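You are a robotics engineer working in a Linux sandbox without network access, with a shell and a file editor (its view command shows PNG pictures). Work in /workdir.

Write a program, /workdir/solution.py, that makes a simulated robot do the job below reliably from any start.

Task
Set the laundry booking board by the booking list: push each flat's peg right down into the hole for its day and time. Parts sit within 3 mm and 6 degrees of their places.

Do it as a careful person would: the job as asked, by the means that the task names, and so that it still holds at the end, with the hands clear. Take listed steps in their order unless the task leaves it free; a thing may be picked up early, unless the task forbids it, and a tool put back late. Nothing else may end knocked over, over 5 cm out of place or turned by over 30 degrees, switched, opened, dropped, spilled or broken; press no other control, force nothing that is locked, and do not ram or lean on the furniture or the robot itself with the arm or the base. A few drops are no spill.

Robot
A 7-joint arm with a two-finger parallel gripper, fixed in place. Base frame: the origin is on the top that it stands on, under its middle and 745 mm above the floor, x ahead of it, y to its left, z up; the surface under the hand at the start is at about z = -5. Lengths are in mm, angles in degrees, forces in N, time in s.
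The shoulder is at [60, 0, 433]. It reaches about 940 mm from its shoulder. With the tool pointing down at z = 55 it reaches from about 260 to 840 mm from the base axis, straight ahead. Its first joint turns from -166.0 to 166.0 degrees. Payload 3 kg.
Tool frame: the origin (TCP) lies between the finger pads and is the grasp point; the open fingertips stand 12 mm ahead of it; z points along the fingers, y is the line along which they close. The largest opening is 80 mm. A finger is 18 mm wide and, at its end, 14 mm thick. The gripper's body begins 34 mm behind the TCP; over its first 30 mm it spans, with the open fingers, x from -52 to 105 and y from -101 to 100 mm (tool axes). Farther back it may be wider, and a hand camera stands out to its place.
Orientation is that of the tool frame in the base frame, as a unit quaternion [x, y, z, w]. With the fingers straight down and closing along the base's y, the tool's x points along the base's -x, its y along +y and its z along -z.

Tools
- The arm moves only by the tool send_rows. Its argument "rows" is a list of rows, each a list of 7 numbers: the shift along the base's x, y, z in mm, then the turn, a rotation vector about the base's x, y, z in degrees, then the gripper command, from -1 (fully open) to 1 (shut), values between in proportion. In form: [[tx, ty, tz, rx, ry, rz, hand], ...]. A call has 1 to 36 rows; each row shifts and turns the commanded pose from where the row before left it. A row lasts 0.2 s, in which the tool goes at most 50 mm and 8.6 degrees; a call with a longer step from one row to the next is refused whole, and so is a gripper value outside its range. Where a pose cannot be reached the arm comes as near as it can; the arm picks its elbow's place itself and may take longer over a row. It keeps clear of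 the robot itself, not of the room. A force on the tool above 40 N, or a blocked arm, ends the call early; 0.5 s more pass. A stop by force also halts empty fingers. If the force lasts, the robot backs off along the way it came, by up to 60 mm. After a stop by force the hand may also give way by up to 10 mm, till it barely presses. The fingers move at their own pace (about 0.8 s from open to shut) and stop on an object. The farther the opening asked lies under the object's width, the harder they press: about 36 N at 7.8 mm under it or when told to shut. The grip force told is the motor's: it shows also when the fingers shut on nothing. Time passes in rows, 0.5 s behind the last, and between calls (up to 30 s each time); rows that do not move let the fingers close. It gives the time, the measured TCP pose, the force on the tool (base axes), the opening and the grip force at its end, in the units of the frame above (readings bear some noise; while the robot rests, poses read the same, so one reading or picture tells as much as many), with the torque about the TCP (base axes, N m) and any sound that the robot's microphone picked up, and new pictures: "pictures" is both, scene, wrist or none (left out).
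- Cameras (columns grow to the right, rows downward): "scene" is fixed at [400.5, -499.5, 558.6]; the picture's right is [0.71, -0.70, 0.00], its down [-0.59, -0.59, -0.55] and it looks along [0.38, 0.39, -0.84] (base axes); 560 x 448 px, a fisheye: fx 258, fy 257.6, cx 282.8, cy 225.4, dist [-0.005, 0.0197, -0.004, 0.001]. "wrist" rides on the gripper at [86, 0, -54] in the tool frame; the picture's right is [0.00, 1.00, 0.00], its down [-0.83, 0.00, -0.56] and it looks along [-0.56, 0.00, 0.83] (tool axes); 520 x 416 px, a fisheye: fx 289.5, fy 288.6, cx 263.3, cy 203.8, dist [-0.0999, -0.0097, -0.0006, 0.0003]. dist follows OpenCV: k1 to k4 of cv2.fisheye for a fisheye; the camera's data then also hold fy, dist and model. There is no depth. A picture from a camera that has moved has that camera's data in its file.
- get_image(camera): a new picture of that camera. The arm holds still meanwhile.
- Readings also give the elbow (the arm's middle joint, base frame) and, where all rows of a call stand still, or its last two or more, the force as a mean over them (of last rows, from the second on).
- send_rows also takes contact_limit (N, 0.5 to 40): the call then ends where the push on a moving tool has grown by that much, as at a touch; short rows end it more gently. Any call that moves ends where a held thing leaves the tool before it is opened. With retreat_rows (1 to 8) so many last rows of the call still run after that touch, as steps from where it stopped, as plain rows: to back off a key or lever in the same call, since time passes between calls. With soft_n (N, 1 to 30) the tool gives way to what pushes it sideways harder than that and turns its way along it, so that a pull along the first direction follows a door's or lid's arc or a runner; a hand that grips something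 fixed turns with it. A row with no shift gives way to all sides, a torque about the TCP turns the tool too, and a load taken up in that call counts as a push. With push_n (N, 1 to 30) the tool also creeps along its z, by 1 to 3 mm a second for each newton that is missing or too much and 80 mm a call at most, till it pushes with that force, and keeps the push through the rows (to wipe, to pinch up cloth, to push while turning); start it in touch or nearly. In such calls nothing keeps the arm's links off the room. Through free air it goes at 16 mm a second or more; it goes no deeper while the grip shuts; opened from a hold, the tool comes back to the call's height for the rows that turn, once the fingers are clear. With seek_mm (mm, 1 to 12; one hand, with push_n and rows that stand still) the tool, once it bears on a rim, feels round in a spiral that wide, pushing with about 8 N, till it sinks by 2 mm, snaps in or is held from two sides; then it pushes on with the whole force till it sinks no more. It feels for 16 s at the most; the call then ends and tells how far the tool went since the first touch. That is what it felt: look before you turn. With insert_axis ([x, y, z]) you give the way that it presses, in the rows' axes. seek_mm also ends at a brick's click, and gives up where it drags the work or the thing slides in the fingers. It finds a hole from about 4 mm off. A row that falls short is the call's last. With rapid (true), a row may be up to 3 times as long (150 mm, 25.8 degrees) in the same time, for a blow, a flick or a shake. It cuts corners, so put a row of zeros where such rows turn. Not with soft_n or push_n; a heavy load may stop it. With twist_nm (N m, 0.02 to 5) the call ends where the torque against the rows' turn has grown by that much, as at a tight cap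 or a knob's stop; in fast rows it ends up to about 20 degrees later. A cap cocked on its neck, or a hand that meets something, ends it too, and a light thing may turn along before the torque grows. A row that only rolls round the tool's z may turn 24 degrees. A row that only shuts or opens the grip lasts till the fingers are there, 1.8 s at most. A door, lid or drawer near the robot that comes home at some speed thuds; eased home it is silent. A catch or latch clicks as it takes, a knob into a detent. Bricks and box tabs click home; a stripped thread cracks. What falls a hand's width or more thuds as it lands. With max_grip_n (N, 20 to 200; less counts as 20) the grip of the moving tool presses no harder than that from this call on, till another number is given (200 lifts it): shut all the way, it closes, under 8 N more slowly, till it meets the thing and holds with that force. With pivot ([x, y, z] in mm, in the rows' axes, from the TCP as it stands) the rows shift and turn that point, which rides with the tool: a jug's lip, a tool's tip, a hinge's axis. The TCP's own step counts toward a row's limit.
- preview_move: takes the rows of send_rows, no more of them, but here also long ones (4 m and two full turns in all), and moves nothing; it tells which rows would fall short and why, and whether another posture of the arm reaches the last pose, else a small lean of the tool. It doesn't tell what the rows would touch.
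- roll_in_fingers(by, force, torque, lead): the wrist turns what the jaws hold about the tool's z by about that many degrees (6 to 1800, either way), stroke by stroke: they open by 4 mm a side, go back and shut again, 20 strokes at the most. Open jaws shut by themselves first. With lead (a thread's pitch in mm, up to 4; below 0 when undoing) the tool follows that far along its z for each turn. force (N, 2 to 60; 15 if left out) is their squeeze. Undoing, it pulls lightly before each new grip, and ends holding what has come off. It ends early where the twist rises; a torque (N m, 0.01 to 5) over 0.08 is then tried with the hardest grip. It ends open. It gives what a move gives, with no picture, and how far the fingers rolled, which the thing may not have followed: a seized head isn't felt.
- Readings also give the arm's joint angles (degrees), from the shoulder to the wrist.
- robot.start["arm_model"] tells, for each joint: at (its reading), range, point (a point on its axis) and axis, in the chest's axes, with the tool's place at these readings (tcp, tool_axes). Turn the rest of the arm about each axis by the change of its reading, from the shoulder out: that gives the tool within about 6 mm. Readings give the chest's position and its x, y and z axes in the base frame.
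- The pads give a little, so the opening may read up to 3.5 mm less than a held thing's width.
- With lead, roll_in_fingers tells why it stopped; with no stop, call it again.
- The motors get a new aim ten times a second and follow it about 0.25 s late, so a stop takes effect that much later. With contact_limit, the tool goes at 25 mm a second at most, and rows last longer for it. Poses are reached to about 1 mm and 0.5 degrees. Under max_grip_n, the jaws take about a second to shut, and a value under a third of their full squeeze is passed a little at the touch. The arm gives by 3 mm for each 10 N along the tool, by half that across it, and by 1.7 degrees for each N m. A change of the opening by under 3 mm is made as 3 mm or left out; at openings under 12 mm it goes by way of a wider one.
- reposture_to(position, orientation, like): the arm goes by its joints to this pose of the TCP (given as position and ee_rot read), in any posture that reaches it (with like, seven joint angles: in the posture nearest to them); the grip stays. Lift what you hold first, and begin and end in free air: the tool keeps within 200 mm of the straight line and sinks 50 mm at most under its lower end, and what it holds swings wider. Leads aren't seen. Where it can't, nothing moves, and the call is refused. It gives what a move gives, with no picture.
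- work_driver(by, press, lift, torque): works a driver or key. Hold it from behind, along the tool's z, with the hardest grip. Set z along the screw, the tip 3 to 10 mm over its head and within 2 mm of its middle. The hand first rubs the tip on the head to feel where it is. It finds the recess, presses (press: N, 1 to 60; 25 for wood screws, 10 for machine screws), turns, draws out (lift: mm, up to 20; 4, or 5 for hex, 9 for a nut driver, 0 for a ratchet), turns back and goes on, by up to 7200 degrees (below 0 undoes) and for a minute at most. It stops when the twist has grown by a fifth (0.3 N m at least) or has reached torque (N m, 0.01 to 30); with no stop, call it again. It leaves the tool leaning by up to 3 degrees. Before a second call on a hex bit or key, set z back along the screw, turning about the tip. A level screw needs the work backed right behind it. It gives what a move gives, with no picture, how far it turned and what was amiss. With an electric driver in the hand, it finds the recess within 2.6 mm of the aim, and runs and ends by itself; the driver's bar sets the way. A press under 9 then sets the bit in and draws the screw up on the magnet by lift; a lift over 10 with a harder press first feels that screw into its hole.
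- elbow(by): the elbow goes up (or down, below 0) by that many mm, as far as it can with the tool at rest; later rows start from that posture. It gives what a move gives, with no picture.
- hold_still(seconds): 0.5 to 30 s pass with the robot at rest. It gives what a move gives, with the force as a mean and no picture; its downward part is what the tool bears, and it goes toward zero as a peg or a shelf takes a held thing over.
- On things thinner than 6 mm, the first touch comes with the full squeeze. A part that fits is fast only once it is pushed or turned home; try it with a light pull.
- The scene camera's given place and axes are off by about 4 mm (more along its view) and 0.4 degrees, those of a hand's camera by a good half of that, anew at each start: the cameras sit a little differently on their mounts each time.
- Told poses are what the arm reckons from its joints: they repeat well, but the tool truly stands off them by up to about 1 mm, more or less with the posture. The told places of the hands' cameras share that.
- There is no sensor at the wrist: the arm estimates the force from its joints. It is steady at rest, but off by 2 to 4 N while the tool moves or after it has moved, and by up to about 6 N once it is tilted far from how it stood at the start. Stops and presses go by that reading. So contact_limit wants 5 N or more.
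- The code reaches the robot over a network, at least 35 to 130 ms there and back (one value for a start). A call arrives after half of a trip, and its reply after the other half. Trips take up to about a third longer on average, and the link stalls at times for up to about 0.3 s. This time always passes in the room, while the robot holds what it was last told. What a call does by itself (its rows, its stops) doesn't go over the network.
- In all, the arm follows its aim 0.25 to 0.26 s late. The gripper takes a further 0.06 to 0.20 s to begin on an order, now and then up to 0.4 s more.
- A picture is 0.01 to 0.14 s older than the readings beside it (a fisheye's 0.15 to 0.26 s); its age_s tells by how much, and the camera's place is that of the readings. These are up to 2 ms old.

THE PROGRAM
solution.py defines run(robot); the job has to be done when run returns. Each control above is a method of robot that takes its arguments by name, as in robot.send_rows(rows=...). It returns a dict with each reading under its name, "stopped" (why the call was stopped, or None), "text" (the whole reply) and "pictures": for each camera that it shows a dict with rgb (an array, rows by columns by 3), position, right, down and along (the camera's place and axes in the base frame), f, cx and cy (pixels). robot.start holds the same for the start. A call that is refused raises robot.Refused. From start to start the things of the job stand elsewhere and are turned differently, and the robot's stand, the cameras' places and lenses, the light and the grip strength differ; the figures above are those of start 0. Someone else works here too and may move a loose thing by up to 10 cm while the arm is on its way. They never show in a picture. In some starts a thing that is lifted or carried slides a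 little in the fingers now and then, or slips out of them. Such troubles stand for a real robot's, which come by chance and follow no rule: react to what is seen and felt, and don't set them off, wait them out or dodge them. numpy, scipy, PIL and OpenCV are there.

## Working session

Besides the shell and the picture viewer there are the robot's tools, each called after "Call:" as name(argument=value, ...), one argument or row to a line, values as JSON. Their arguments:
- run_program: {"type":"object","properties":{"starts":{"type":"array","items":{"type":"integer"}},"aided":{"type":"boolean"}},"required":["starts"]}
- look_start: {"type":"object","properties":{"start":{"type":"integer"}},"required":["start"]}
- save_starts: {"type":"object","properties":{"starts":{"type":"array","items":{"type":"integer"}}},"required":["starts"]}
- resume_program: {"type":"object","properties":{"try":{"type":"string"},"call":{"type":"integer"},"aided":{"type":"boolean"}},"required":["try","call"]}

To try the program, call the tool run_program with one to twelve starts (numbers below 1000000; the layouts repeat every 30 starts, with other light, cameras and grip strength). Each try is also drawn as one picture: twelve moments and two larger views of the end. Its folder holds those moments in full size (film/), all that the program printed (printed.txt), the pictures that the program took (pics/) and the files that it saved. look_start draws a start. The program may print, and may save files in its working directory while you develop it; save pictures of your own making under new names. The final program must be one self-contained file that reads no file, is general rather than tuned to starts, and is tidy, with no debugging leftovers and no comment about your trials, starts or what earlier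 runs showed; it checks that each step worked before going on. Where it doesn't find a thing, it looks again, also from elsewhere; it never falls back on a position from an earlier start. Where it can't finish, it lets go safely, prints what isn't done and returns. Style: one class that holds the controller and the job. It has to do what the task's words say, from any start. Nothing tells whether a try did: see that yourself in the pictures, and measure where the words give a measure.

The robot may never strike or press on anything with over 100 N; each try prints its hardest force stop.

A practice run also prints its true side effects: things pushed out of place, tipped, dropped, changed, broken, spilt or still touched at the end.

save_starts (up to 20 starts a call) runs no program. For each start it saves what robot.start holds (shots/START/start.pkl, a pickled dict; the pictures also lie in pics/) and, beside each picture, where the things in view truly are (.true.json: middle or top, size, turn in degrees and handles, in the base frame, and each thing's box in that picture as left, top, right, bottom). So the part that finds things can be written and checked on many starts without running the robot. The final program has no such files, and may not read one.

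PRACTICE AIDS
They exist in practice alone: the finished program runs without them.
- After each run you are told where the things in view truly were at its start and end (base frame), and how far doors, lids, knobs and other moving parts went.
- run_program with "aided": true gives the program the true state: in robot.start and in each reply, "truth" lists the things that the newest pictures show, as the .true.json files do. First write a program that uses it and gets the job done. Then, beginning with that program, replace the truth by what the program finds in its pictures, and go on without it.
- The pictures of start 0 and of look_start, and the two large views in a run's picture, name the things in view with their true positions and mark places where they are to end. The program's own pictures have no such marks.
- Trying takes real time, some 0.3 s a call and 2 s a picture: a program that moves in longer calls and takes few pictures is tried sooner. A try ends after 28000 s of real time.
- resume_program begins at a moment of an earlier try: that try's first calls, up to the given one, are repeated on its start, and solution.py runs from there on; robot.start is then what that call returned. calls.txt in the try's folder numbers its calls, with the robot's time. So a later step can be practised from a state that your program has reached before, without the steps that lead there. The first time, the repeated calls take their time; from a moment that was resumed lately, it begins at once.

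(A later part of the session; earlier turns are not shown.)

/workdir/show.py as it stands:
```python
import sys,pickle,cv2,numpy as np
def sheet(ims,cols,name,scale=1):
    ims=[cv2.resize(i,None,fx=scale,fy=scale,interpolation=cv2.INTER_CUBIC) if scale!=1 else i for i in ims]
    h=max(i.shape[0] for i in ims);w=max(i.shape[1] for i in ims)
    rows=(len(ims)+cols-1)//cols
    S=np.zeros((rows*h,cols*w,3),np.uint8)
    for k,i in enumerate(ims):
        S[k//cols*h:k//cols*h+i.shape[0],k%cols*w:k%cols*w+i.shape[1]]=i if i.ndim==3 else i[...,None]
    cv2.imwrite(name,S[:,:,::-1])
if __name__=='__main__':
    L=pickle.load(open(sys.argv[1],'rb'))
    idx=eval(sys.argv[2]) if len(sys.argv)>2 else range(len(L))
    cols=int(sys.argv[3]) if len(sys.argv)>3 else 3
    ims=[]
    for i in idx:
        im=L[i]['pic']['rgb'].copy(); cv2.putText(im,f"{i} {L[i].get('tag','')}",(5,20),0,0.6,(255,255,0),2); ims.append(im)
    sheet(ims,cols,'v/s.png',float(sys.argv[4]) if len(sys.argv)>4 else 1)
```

View /workdir/v/s.png

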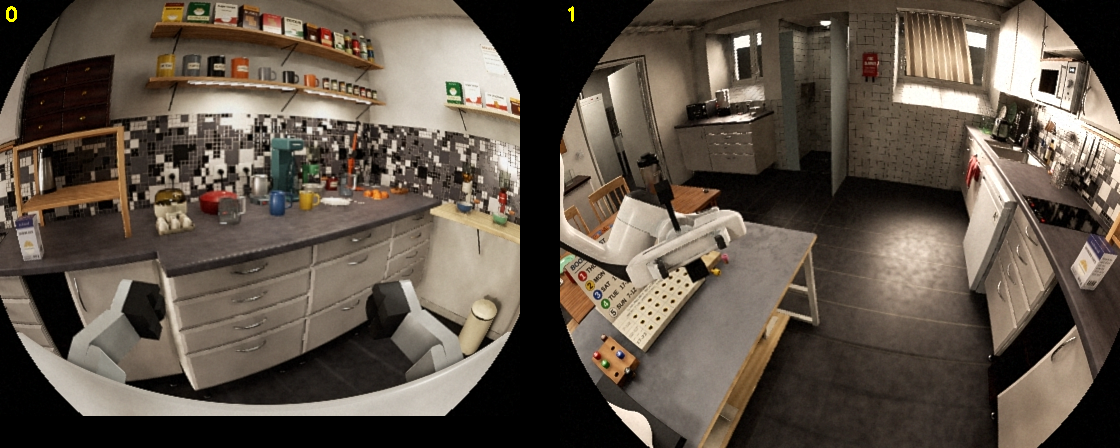

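```bash
mkdir -p /workdir/src; cd /workdir/src; cat > 00_head.py <<'E'
"""Sets the laundry booking board by the booking list.

The hand camera finds the board, the list, the peg blocks and the pegs, and the list is read by
matching its words with the board's headings. A peg that lies or stands on its head is turned
upright over free table, a quarter turn at a time; an upright one is pushed into its hole.
Lengths are in mm, angles in degrees, forces in N. A pose is a 4 x 4 matrix in the base frame.
"""
import itertools
from types import SimpleNamespace

import cv2
import numpy as np
from scipy.optimize import least_squares, linear_sum_assignment
from scipy.spatial.transform import Rotation

UP = np.array([0.0, 0.0, 1.0])

# The arm: modified Denavit-Hartenberg rows (a, d, alpha), the last one leading to the tool.
LINKS = [(0, 333, 0), (0, 0, -90), (0, 316, 90), (82.5, 0, 90), (-82.5, 384, -90), (0, 0, 90), (88, 0, 90), (0, 207, 0)]
ARM_FOOT = np.array([60.0, 0.0, 100.0])
SHOULDER = np.array([60.0, 0.0, 433.0])
JOINT_SIGN = np.array([1, 1, 1, -1, 1, -1, 1.0])
JOINT_ZERO = np.array([0, 0, 0, 0, 0, 180, 45.0])
JOINT_RANGE = np.array([[-164, 164], [-99, 99], [-164, 164], [6, 174], [-164, 164], [-33, 179], [-209, 119.0]])
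# Balls that wrap the links: link, centre in the link's frame, radius. The wrist's come last.
ARM_BALLS = np.array([
    (2, 0, 0, -100, 62), (2, 80, 60, 0, 58), (2, 80, 10, 0, 58), (3, 0, 0, 60, 58), (3, -80, 95, 0, 62),
    (4, 0, 0, -220, 60), (4, 0, 50, -180, 50), (4, 0, 80, -140, 36), (4, 0, 85, -100, 36), (4, 0, 90, -55, 38),
    (4, 0, 75, 0, 58), (5, 0, 0, 0, 58), (5, 85, 30, 0, 58), (5, 85, -10, 0, 56), (6, 0, 0, 75, 50),
    (6, 42, 42, 85, 36)], float)
WRIST_BALLS = 6
CAMERA_AT = np.array([86.0, 0.0, -54.0])
CAMERA_RAY = np.array([-0.42, 0.0, 0.9075])  # the middle of the part of the picture that the hand leaves free
CAMERA_DOWN_TILT = 25.0                      # the tool's tilt at which that ray points straight down

# The things. Board and block frames lie on the table under their middles; y runs up the board's print.
BOARD_SIZE = np.array([390.0, 220.0, 32.0])
BLOCK_SIZE = np.array([120.0, 186.0, 30.0])
DAYS = ("MON", "TUE", "WED", "THU", "FRI", "SAT", "SUN")
TIMES = ("7-12", "12-17", "17-22")
HOLE_X = -108.0 + 46.0 * np.arange(len(DAYS))
HOLE_Y = 32.0 - 54.0 * np.arange(len(TIMES))
HOLES = np.array([[x, y, BOARD_SIZE[2]] for x in HOLE_X for y in HOLE_Y])
LIST_SIZE = np.array([420.0, 193.0, 265.0])
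LIST_LEAN = 30.0
LIST_FOOT = -93.0
# A peg's place is the middle of its head; its axis points from the stem to the head.
HEAD_RADIUS, HEAD_HALF = 13.0, 10.0
STEM_RADIUS, STEM_LENGTH = 8.0, 22.0
FLATS = ("red", "yellow", "blue", "green", "white", "orange", "black", "pink", "purple", "brown")


E
cat > 10_geom.py <<'E'
# ---------------------------------------------------------------------------------------------- geometry

def unit(v):
    return v / (np.linalg.norm(v, axis=-1, keepdims=True) + 1e-12)


def heading(angle):
    return np.array([np.cos(np.radians(angle)), np.sin(np.radians(angle)), 0.0])


def bearing(v):
    return np.degrees(np.arctan2(v[1], v[0]))


def angle_between(a, b):
    return np.degrees(np.arccos(np.clip(np.dot(unit(a), unit(b)), -1, 1)))


def wrapped(angle):
    return (angle + 180.0) % 360.0 - 180.0


def make_pose(position, axes):
    pose = np.eye(4)
    pose[:3, :3], pose[:3, 3] = axes, position
    return pose


def flat_pose(x, y, z, yaw):
    return make_pose([x, y, z], np.column_stack([heading(yaw), heading(yaw + 90), UP]))


def shifted(pose, by):
    return make_pose(pose[:3, 3] + by, pose[:3, :3])


def to_world(pose, points):
    return np.asarray(points, float) @ pose[:3, :3].T + pose[:3, 3]


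def to_local(pose, points):
    return (np.asarray(points, float) - pose[:3, 3]) @ pose[:3, :3]


def tool_axes(yaw, tilt):
    """The tool with its camera side toward yaw, its fingers swung that way (camera up) by tilt."""
    ahead, t = heading(yaw), np.radians(tilt)
    x, z = np.cos(t) * ahead + np.sin(t) * UP, np.sin(t) * ahead - np.cos(t) * UP
    return np.column_stack([x, np.cross(z, x), z])


def link_poses(joints):
    """The poses of the seven links and of the tool for each posture: (postures, 8, 4, 4)."""
    joints = np.atleast_2d(joints)
    angles = np.radians(np.column_stack([joints * JOINT_SIGN + JOINT_ZERO, np.full(len(joints), 135.0)]))
    pose, poses = make_pose(ARM_FOOT, np.eye(3)), []
    for (a, d, alpha), angle in zip(LINKS, angles.T):
        ca, sa = np.cos(np.radians(alpha)), np.sin(np.radians(alpha))
        c, s, one = np.cos(angle), np.sin(angle), np.ones_like(angle)
        step = np.array([[c, -s, 0 * one, a * one], [s * ca, c * ca, -sa * one, -sa * d * one],
                         [s * sa, c * sa, ca * one, ca * d * one], [0 * one, 0 * one, 0 * one, one]])
        pose = pose @ step.transpose(2, 0, 1)
        poses.append(pose)
    return np.stack(poses, 1)


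def tool_pose(joints):
    return link_poses(joints)[0, -1]


def postures_for(pose, step=3.0, margin=3.0):
    """All postures that reach a pose, in closed form, with the last joint taken in steps."""
    last = np.arange(JOINT_RANGE[6, 0] + margin, JOINT_RANGE[6, 1] - margin, step)
    wrist_side, shoulder_side = np.repeat([1, -1, 1, -1], len(last)), np.repeat([1, 1, -1, -1], len(last))
    last = np.radians(np.tile(last, 4))
    x6 = np.sin(last)[:, None] * pose[:3, 1] - np.cos(last)[:, None] * pose[:3, 0]
    y6 = -pose[:3, 2]
    reach = pose[:3, 3] + 207 * y6 - 88 * x6 - SHOULDER
    upper, fore = np.hypot(316, 82.5), np.hypot(384, 82.5)

    def dot(a, b):
        return (a * b).sum(-1)

    with np.errstate(invalid="ignore"):
        q4 = -np.arctan2(82.5 * 700, 384 * 316 - 82.5 ** 2) \
            - np.arccos((dot(reach, reach) - upper ** 2 - fore ** 2) / (2 * upper * fore))
        c4, s4 = np.cos(q4)[:, None], np.sin(q4)[:, None]
        across, along = 316 * s4 + 82.5 * c4 - 82.5, 316 * c4 - 82.5 * s4 + 384
        u, w = dot(reach, x6), dot(reach, y6)
        q6 = np.arctan2(u, w) + wrist_side * np.arccos(along[:, 0] / np.hypot(u, w))
        c6, s6 = np.cos(q6)[:, None], np.sin(q6)[:, None]
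        y4, x5 = s6 * x6 + c6 * y6, c6 * x6 - s6 * y6
        x4 = (reach - along * y4) / across
        q5 = np.arctan2(-dot(x5, np.cross(x4, y4)), dot(x5, x4))
        z3, x3 = s4 * x4 + c4 * y4, c4 * x4 - s4 * y4
        q2 = shoulder_side * np.arccos(z3[:, 2])
        q1 = np.arctan2(shoulder_side * z3[:, 1], shoulder_side * z3[:, 0])
        c1, s1 = np.cos(q1), np.sin(q1)
        q3 = np.arctan2(c1 * x3[:, 1] - s1 * x3[:, 0], (c1 * x3[:, 0] + s1 * x3[:, 1]) * np.cos(q2) - np.sin(q2) * x3[:, 2])
        joints = np.degrees(np.column_stack([q1, q2, q3, -q4, q5, np.pi - q6, last]))
        joints[:, 5] = (joints[:, 5] + 90) % 360 - 90
        return joints[((joints > JOINT_RANGE[:, 0] + margin) & (joints < JOINT_RANGE[:, 1] - margin)).all(1)]


def nearest_posture(pose, joints):
    options = postures_for(pose, step=1.0, margin=1.0)
    return options[((options - joints) ** 2).sum(1).argmin()] if len(options) else None


def box_shell(low, high, spacing):
    axes = [np.linspace(a, b, int(np.ceil((b - a) / spacing)) + 1) for a, b in zip(low, high)]
    points = np.stack(np.meshgrid(*axes), -1).reshape(-1, 3)
    return points[(np.isclose(points, low) | np.isclose(points, high)).any(1)]


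def finger_points(opening):
    """Points on the finger at the tool's +y side."""
    profile = [(12, 9, 14), (6, 9, 15), (0, 9, 16), (-6, 9.5, 18), (-13, 10, 22), (-21, 10.5, 27), (-33, 10.5, 27)]
    return np.array([[x * half, opening / 2 + y * thick, z] for z, half, thick in profile
                     for x in (-1, 0, 1) for y in (0, 0.5, 1) if (x, y) != (0, 0.5) or z == 12])


def camera_points():
    along, down = np.array([-0.56, 0, 0.83]), np.array([-0.83, 0, -0.56])
    return CAMERA_AT + box_shell([-24, -15, -42], [24, 20, -5], 13) @ np.array([[0, 1, 0], down, along])


HAND_BODY = np.vstack([box_shell([-32, -101, -100], [32, 101, -34], 17), box_shell([-53, -101, -75], [-52, 101, -46], 17),
                       box_shell([45, -9, -80], [75, 9, -62], 18), camera_points()])


def hand_points(opening):
    finger = finger_points(opening)
    return np.vstack([finger, finger * [1, -1, 1], HAND_BODY])


def cross_axes(axis):
    a = unit(np.cross(axis, np.eye(3)[np.abs(axis).argmin()]))
    return a, np.cross(axis, a)


def circle(centre, axis, radius, count):
    a, b = cross_axes(axis)
    angles = np.arange(count)[:, None] * (2 * np.pi / count)
    return centre + radius * (np.cos(angles) * a + np.sin(angles) * b)


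def peg_points(peg, count=12):
    rims = [(HEAD_HALF, HEAD_RADIUS), (-HEAD_HALF, HEAD_RADIUS), (-HEAD_HALF - STEM_LENGTH, STEM_RADIUS - 1.5)]
    return np.vstack([circle(peg.place + height * peg.axis, peg.axis, radius, count) for height, radius in rims])


def make_peg(place, axis):
    return SimpleNamespace(place=np.array(place, float), axis=unit(np.array(axis, float)))


def carried(pose, peg):
    return make_peg(to_world(pose, peg.place), pose[:3, :3] @ peg.axis)


def outside(*excess):
    """The signed distance to a convex shape, from how far a point lies beyond each pair of its faces."""
    excess = np.array(excess)
    return np.sqrt((np.maximum(excess, 0) ** 2).sum(0)) + np.minimum(excess.max(0), 0)


def box_distance(points, pose, size):
    x, y, z = to_local(pose, points).T
    return outside(np.abs(x) - size[0] / 2, np.abs(y) - size[1] / 2, z - size[2])


def list_distance(points, pose):
    x, y, z = to_local(pose, points).T
    lean = np.radians(LIST_LEAN)
    front = (LIST_FOOT - y) * np.cos(lean) + z * np.sin(lean)
    return outside(np.abs(x) - LIST_SIZE[0] / 2, np.maximum.reduce([front, y - LIST_SIZE[1] / 2, z - LIST_SIZE[2]]))


def peg_distance(points, peg):
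    offset = points - peg.place
    height = offset @ peg.axis
    radius = np.linalg.norm(offset - height[:, None] * peg.axis, axis=1)
    return np.minimum(outside(radius - HEAD_RADIUS, np.abs(height) - HEAD_HALF),
                      outside(radius - STEM_RADIUS, np.abs(height + HEAD_HALF + STEM_LENGTH / 2) - STEM_LENGTH / 2))


def stand_distance(points):
    """The distance to the robot's own plate, foot, first link and pole."""
    x, y, z = points.T
    return np.minimum.reduce([
        outside(np.abs(x + 26) - 175, np.abs(y - 45) - 178, np.abs(z - 88) - 13),
        outside(np.abs(x - 18) - 118, np.abs(y) - 98, z - 170),
        outside(np.hypot(x - SHOULDER[0], y) - 72, z - 500),
        np.hypot(x + 155, y - 180) - 40])


E
cat > 40_motion.py <<'E'
    # ------------------------------------------------------------------------------------------ what is in the way

    def distances(self, points, ignore=()):
        """How far each point is from the table and from everything known on it."""
        gap = np.minimum(points[:, 2] - self.table_z, stand_distance(points))
        if self.list is None:
            return np.minimum(gap, points[:, 2] - self.table_z - LIST_SIZE[2] - 10)
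        gap = np.minimum(gap, list_distance(points, self.list))
        low = np.flatnonzero(points[:, 2] < self.table_z + 150)
        boxes = [(self.board, BOARD_SIZE)] + [(block, BLOCK_SIZE) for block in self.blocks.values()]
        for pose, size in boxes:
            gap[low] = np.minimum(gap[low], box_distance(points[low], pose, size))
        for flat, peg in self.pegs.items():
            if flat not in ignore:
                near = low[np.abs(points[low, :2] - peg.place[:2]).max(1) < 110]
                gap[near] = np.minimum(gap[near], peg_distance(points[near], peg))
        return gap

    def unseen_distance(self, points):
        """The distance to the space beyond the work table, where there may be things that were not looked at."""
        return np.maximum(points[:, 2] - self.table_z - 300, 130 - self.lookup(self.off_table, points))

    def hand_gap(self, poses, opening, load=None, ignore=()):
        """The hand's least distance from anything at each pose, a peg in its fingers included."""
        shape = hand_points(opening) if load is None else np.vstack([hand_points(opening), peg_points(load)])
        poses = np.reshape(poses, (-1, 4, 4))
        points = (shape @ poses[:, :3, :3].transpose(0, 2, 1) + poses[:, None, :3, 3]).reshape(-1, 3)
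        gap = np.minimum(self.distances(points, ignore), self.unseen_distance(points))
        return gap.reshape(len(poses), -1).min(1)

    def arm_gap(self, joints):
        links = link_poses(joints)
        frames = links[:, ARM_BALLS[:, 0].astype(int)]
        centres = (frames[..., :3, :3] @ ARM_BALLS[:, 1:4, None])[..., 0] + frames[..., :3, 3]
        gap = self.distances(centres.reshape(-1, 3)).reshape(len(links), -1)
        wrist = centres[:, -WRIST_BALLS:]
        unseen = self.unseen_distance(wrist.reshape(-1, 3)).reshape(len(links), -1)
        upper_arm = unit(links[:, 2, :3, 3] - SHOULDER)[:, None]
        along = np.clip(((wrist - SHOULDER) * upper_arm).sum(-1, keepdims=True), 0, 316)
        own = np.linalg.norm(wrist - SHOULDER - along * upper_arm, axis=-1) - 62
        gap[:, -WRIST_BALLS:] = np.minimum.reduce([gap[:, -WRIST_BALLS:], unseen, own])
        return (gap - ARM_BALLS[:, 4]).min(1)

    # ------------------------------------------------------------------------------------------ planning moves

    def best_posture(self, pose, descent=0.0):
        """The easiest posture at a pose from which the tool can go straight down that far: (cost, joints)."""
        options = postures_for(pose)
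        if not len(options):
            return None
        room = np.minimum(options - JOINT_RANGE[:, 0], JOINT_RANGE[:, 1] - options).min(1)
        gap = self.arm_gap(options)
        elbow = link_poses(options)[:, 3, 2, 3]
        travel = np.abs(options - self.joints)
        cost = (0.06 * travel.max(1) + 0.02 * travel.sum(1) + 0.10 * np.abs(options[:, 2]) + 0.03 * np.abs(options[:, 4])
                + 0.08 * (elbow.max() - elbow) + 0.6 * np.maximum(15 - room, 0) + 0.3 * np.maximum(35 - gap, 0))
        order = [i for i in np.argsort(cost) if gap[i] > ARM_MARGIN]
        for i in order[:24:3]:
            if self.can_descend(options[i], pose, descent):
                return cost[i], options[i]
        return None

    def can_descend(self, joints, pose, descent):
        steps = int(np.ceil(descent / 20))
        for k in range(steps):
            after = nearest_posture(shifted(pose, -UP * descent * (k + 1) / steps), joints)
            if after is None or np.abs(after - joints).max() > 14:
                return False
            joints = after
        room = np.minimum(joints - JOINT_RANGE[:, 0], JOINT_RANGE[:, 1] - joints).min()
        return room > 2 and self.arm_gap(joints)[0] > ARM_MARGIN

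    def ranked(self, options, most=40):
        """Of options with a cost, a pose and a descent, those that the arm reaches, with their joints, best first."""
        found = []
        for option in sorted(options, key=lambda o: o.cost):
            if len(found) >= most or (len(found) > 2 and option.cost > min(o.cost for o in found)):
                break
            posture = self.best_posture(option.pose, option.descent)
            if posture is not None:
                found.append(SimpleNamespace(**{**vars(option), "cost": option.cost + posture[0], "joints": posture[1]}))
        return sorted(found, key=lambda o: o.cost)

    def posture_gap(self, joints):
        poses = link_poses(joints)[:, -1]
        return np.minimum(self.hand_gap(poses, self.opening, self.load), self.arm_gap(joints))

    def way_is_free(self, start, end, margins):
        """Whether the joints can go straight between two postures; the margin may be smaller at the ends."""
        coarse = link_poses(np.linspace(start, end, 9))[:, -1, :3, 3]
        length = np.linalg.norm(np.diff(coarse, axis=0), axis=1).sum() + 2 * np.abs(end - start)[4:].max()
        count = int(length / 12) + 3
        run = np.linspace(0, length, count)
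        needed = np.minimum.reduce([np.full(count, WAY_MARGIN), margins[0] - 1 + 0.1 * run, margins[1] - 1 + 0.1 * run[::-1]])
        joints = np.linspace(start, end, count)
        return all((self.posture_gap(joints[k::4]) >= needed[k::4]).all() for k in range(min(4, count)))

    def raised(self, joints, by):
        """A posture with the tool that much higher, drawn in toward the shoulder as far as it has to be."""
        pose = tool_pose(joints)
        inward = unit((SHOULDER - pose[:3, 3]) * [1, 1, 0])
        for pull in (0, 30, -40, 70, 130):
            after = nearest_posture(shifted(pose, by * UP + pull * inward), joints)
            if after is not None and np.abs(after - joints).max() < 25 + 0.25 * by:
                return after
        return None

    def route(self, goal):
        """Postures that lead to the goal clear of everything and as low as may be, or None."""
        start = self.joints
        lifts = (0, 35, 90, 180, 300)
        ups = [[joints if by == 0 else self.raised(joints, by) for by in lifts] for joints in (start, goal)]
        gaps, checked = {}, {}

        def gap(joints):
            if joints.tobytes() not in gaps:
                gaps[joints.tobytes()] = self.posture_gap(joints)[0]
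            return gaps[joints.tobytes()]

        def free(a, b):
            key = a.tobytes() + b.tobytes()
            if key not in checked:
                ends = [min(gap(j), WAY_MARGIN) if j is start or j is goal else WAY_MARGIN for j in (a, b)]
                checked[key] = a is b or self.way_is_free(a, b, ends)
            return checked[key]

        def detours(a, b, count):
            """Postures about half way: first on the tool's straight line, then drawn at random."""
            middle = (a + b) / 2
            line = (tool_pose(a)[:3, 3] + tool_pose(b)[:3, 3]) / 2
            outward = unit((line - SHOULDER) * [1, 1, 0])
            for by in (0 * UP, 40 * UP, 100 * outward, 120 * UP):
                yield nearest_posture(make_pose(line + by, tool_pose(middle)[:3, :3]), middle)
            for _ in range(count):
                yield np.clip(middle + self.random.normal(0, 22, 7) - [0, 20, 0, 0, 0, 0, 0],
                              JOINT_RANGE[:, 0] + 5, JOINT_RANGE[:, 1] - 5)

        pairs = sorted(itertools.product(range(len(lifts)), repeat=2), key=lambda p: (max(p), sum(p)))
        for count in (0, 12):
            for i, k in pairs:
                a, b = ups[0][i], ups[1][k]
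                if a is None or b is None or not free(start, a) or not free(b, goal):
                    continue
                ends = ([a] if i else []), ([b] if k else []) + [goal]
                if free(a, b):
                    return ends[0] + ends[1]
                for via in detours(a, b, count) if i == k or count else ():
                    if via is not None and gap(via) > WAY_MARGIN and free(a, via) and free(via, b):
                        return ends[0] + [via] + ends[1]
        return None

    # ------------------------------------------------------------------------------------------ moving

    @property
    def pose(self):
        return make_pose(self.state["position"], Rotation.from_quat(self.state["ee_rot"]).as_matrix())

    @property
    def joints(self):
        return np.array(self.state["joint angles"], float)

    @property
    def opening(self):
        return float(self.state["width"])

    def swing_to(self, goal):
        """Goes by the joints, in legs short enough to stay near the tool's straight line."""
        start = self.joints
        path = link_poses(np.linspace(start, goal, 15))[:, -1, :3, 3]
        stray = np.linalg.norm(path - np.linspace(path[0], path[-1], 15), axis=1).max()
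        if stray > 130 or path[:, 2].min() < min(path[0, 2], path[-1, 2]) - 30:
            return self.swing_to((start + goal) / 2) and self.swing_to(goal)
        pose = tool_pose(goal)
        try:
            self.state = self.robot.reposture_to(position=pose[:3, 3].tolist(), like=goal.tolist(),
                                                 orientation=Rotation.from_matrix(pose[:3, :3]).as_quat().tolist())
        except self.robot.Refused:
            return False
        return not self.state["stopped"] and np.linalg.norm(self.pose[:3, 3] - pose[:3, 3]) < 6

    def go_to_best(self, options):
        """Goes to the first of the ranked options to which there is a way, and returns it."""
        for option in options[:5]:
            load = self.load
            way = self.route(option.joints)
            if way is not None and all(self.swing_to(joints) for joints in way):
                return option
            if load is not None and not self.holds_something():
                break
        return None

    def slide_to(self, pose, speed=120.0, **options):
        """Takes the tool straight to a pose. Returns whether it got there unhindered."""
        shift = pose[:3, 3] - self.pose[:3, 3]
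        turn = Rotation.from_matrix(pose[:3, :3] @ self.pose[:3, :3].T).as_rotvec(degrees=True)
        count = int(np.clip(np.ceil(max(np.linalg.norm(shift) / (0.2 * speed), np.linalg.norm(turn) / 6)), 1, 36))
        row = [float(v) for v in (*shift / count, *turn / count, self.fingers)]
        self.state = self.robot.send_rows(rows=[row] * count, **options)
        return not self.state["stopped"] and np.linalg.norm(self.pose[:3, 3] - pose[:3, 3]) < 3

    def set_opening(self, opening):
        self.fingers = float(np.clip(1 - opening / 40.0, -1, 1))
        self.state = self.robot.send_rows(rows=[[0, 0, 0, 0, 0, 0, self.fingers]])

    def holds_something(self):
        return self.state["grip_force"] > 5 and self.opening > 9

    def look_at(self, target, distance, tilt=CAMERA_DOWN_TILT, yaw=None, weight=0.25):
        """Pictures a point from about that far, as near to the tilt and the yaw asked as the arm gets."""
        options = []
        for turn, swing, extra in itertools.product(range(0, 360, 20), (0, -15, 15, -30, 30, 45), (0, 70, 160)):
            axes = tool_axes(turn + (yaw or 0), tilt + swing)
            pose = make_pose(target - axes @ (CAMERA_AT + (distance + extra) * CAMERA_RAY), axes)
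            cost = 0.5 * abs(swing) + 0.2 * extra + (0 if yaw is None else weight * abs(wrapped(turn)))
            options.append(SimpleNamespace(pose=pose, cost=cost, descent=0.0))
        gaps = self.hand_gap([o.pose for o in options], self.opening, self.load)
        if self.go_to_best(self.ranked([o for o, gap in zip(options, gaps) if gap > 2 * WAY_MARGIN])) is None:
            return None
        return self.picture()

E
cd ..; cat > dev_collect.py <<'E'
import pickle
ARM_MARGIN=8.0; WAY_MARGIN=12.0
class Job:
    def __init__(self,robot):
        self.robot=robot; self.state=robot.start; self.fingers=-1.0; self.load=None; self.list=None; self.blocks={}; self.pegs={}; self.table_z=0.; self.off_table=None
        self.random=np.random.default_rng(0); self.log=[]; self.T={}; self.tag=''; self.absorb(robot.start['truth'])
    def lookup(self,g,p):
        q=to_local(self.board,p); return np.hypot(np.maximum(np.abs(q[:,0])-600,0),np.maximum(np.abs(q[:,1]+50)-400,0))
    def absorb(self,truth):
        for t in truth:
            n=t['name']; self.T[n]=t; z=t['foot_top_z'][0]; P=flat_pose(*t['centre'][:2],z,t['yaw'])
            if n=='booking board': self.board=P; self.table_z=z
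            elif n=='booking list': self.list=P
            elif 'block' in n: self.blocks[n]=P
            elif 'peg' in n: self.pegs[n.split()[0]]=make_peg(np.array(t['centre'])+[0,0,11],UP)
    def picture(self):
        o=self.robot.get_image(camera='wrist'); self.absorb(o['truth'])
        self.log.append(dict(tag=self.tag,pic=o['pictures']['wrist'],truth=o['truth'],pose=self.pose,q=self.joints,width=self.opening)); return 1
#MOTION
def run(robot):
    import time; t0=time.process_time()
    j=Job(robot); j.slide_to(shifted(j.pose,UP*max(0,370-j.pose[2,3])))
    B=j.board; yaw=bearing(B[:3,0])
    def look(tag,*a,**k):
        j.tag=tag; r=j.look_at(*a,**k)
        if r is None: print('no view',tag,j.state['stopped'])
    look('board0',to_world(B,[20,0,32]),430)
    look('list',to_world(B,[0,225,130]),390,tilt=-15,yaw=yaw-90,weight=1)
    for k,(x,t,d) in enumerate([(30,0,220),(30,45,230),(30,0,220),(30,45,230)]):
        look('board',to_world(B,[x,-22,32]),d,tilt=t,yaw=yaw-90+[0,180,180,0][k]+(0 if k<2 else 0))
    for x,y in [(-380,120),(-380,-100),(-230,0),(0,-230),(230,0),(380,-100),(380,120)]:
        look('survey',to_world(B,[x,y,0]),370)
    j.set_opening(42)
    for n,p in sorted(j.pegs.items(),key=lambda kv:-to_local(B,kv[1].place)[0]):
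        t=j.T[n+' booking peg']['tilt']
        if t==0 and j.random.random()<.4: continue
        tilt=0 if t==0 else j.random.choice([0,49,49,-30])
        opts=[SimpleNamespace(pose=make_pose(p.place+UP*50,tool_axes(y,tl)),cost=abs(tl-tilt)+j.random.uniform(0,10),descent=0) for y in range(0,360,20) for tl in (0,20,35,49,-30)]
        g=j.hand_gap([o.pose for o in opts],42); j.tag=n
        if j.go_to_best(j.ranked([o for o,a in zip(opts,g) if a>8])): j.picture()
        else: print('no pre',n,j.state['stopped'])
    pickle.dump(j.log,open('log.pkl','wb')); print('cpu',time.process_time()-t0,len(j.log))
E
python3 - <<'E'
s=open('src/00_head.py').read()+open('src/10_geom.py').read()+open('dev_collect.py').read().replace('#MOTION\n',open('src/40_motion.py').read())
open('solution.py','w').write(s)
E
```

```text
(no output)
```

Call:
run_program(
  starts=[1,4],
  aided=true,
)

```text
start 1: the program ran to its end; ended at 65 s after 46 calls; force stops 0; side effects: none; picture: runs/009_start1/film.png
truly, at the start (base frame, mm): booking board middle [523.0, 240.0, 11.0], turned 135.0 degrees; yellow booking peg middle [430.0, 481.0, 16.0], turned 89.0 degrees; blue booking peg middle [732.0, 92.0, 24.0], turned 130.0 degrees; green booking peg middle [748.0, 22.0, 24.0], turned 130.0 degrees; white booking peg middle [254.0, 452.0, 24.0], turned 140.0 degrees; orange booking peg middle [228.0, 348.0, 8.0], turned -46.0 degrees; black booking peg middle [830.0, 25.0, 16.0], turned 41.0 degrees; pink booking peg middle [297.0, 502.0, 24.0], turned 140.0 degrees; purple booking peg middle [356.0, 387.0, 8.0], turned 43.0 degrees; brown booking peg middle [604.0, -12.0, 8.0], turned -39.0 degrees; beige peg block middle [300.0, 456.0, 10.0], turned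 140.0 degrees; booking list middle [344.0, 77.0, 128.0], turned 138.0 degrees
truly, at the end (base frame, mm): booking board middle [523.0, 240.0, 11.0], turned 135.0 degrees; red booking peg middle [698.0, -20.0, 24.0], turned 130.0 degrees; yellow booking peg middle [430.0, 481.0, 16.0], turned 89.0 degrees; blue booking peg middle [732.0, 92.0, 24.0], turned 130.0 degrees; green booking peg middle [748.0, 22.0, 24.0], turned 130.0 degrees; white booking peg middle [254.0, 452.0, 24.0], turned 140.0 degrees; orange booking peg middle [228.0, 348.0, 8.0], turned -46.0 degrees; black booking peg middle [830.0, 25.0, 16.0], turned 41.0 degrees; pink booking peg middle [297.0, 502.0, 24.0], turned 140.0 degrees; purple booking peg middle [356.0, 387.0, 8.0], turned 43.0 degrees; brown booking peg middle [604.0, -12.0, 8.0], turned -39.0 degrees; brown peg block middle [727.0, 47.0, 10.0], turned 130.0 degrees; booking list middle [344.0, 77.0, 128.0], turned 138.0 degrees
cpu 3.567637948 20

start 4: the program ran to its end; ended at 53 s after 44 calls; force stops 0; side effects: none; picture: runs/009_start4/film.png
truly, at the start (base frame, mm): booking board middle [416.0, 325.0, 16.0], turned -3.0 degrees; red booking peg middle [26.0, 398.0, 21.0], turned 104.0 degrees; yellow booking peg middle [668.0, 245.0, 29.0], turned 0.0 degrees; blue booking peg middle [148.0, 270.0, 29.0], turned -6.0 degrees; green booking peg middle [88.0, 309.0, 29.0], turned -6.0 degrees; white booking peg middle [773.0, 329.0, 21.0], turned 104.0 degrees; orange booking peg middle [668.0, 375.0, 29.0], turned 0.0 degrees; black booking peg middle [81.0, 245.0, 29.0], turned -6.0 degrees; pink booking peg middle [752.0, 121.0, 21.0], turned -73.0 degrees; purple booking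 peg middle [668.0, 310.0, 29.0], turned 0.0 degrees; brown booking peg middle [183.0, 464.0, 21.0], turned -14.0 degrees; beige peg block middle [700.0, 310.0, 15.0], turned 0.0 degrees; booking list middle [394.0, 572.0, 133.0], turned -1.0 degrees
truly, at the end (base frame, mm): booking board middle [416.0, 325.0, 16.0], turned -3.0 degrees; red booking peg middle [26.0, 398.0, 21.0], turned 104.0 degrees; yellow booking peg middle [668.0, 245.0, 29.0], turned 0.0 degrees; blue booking peg middle [148.0, 270.0, 29.0], turned -6.0 degrees; green booking peg middle [88.0, 309.0, 29.0], turned -6.0 degrees; white booking peg middle [773.0, 329.0, 21.0], turned 104.0 degrees; orange booking peg middle [668.0, 375.0, 29.0], turned 0.0 degrees; black booking peg middle [81.0, 245.0, 29.0], turned -6.0 degrees; pink booking peg middle [752.0, 121.0, 21.0], turned -73.0 degrees; purple booking peg middle [668.0, 310.0, 29.0], turned 0.0 degrees; brown booking peg middle [183.0, 464.0, 21.0], turned -14.0 degrees; brown peg block middle [120.0, 306.0, 15.0], turned -6.0 degrees; booking list middle [394.0, 572.0, 133.0], turned -1.0 degrees
no pre black None
cpu 3.3862498060000004 19
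```

```bash
cd /workdir; python3 show.py runs/009_start1/log.pkl "range(20)" 5 0.75
```

```text
(no output)
```

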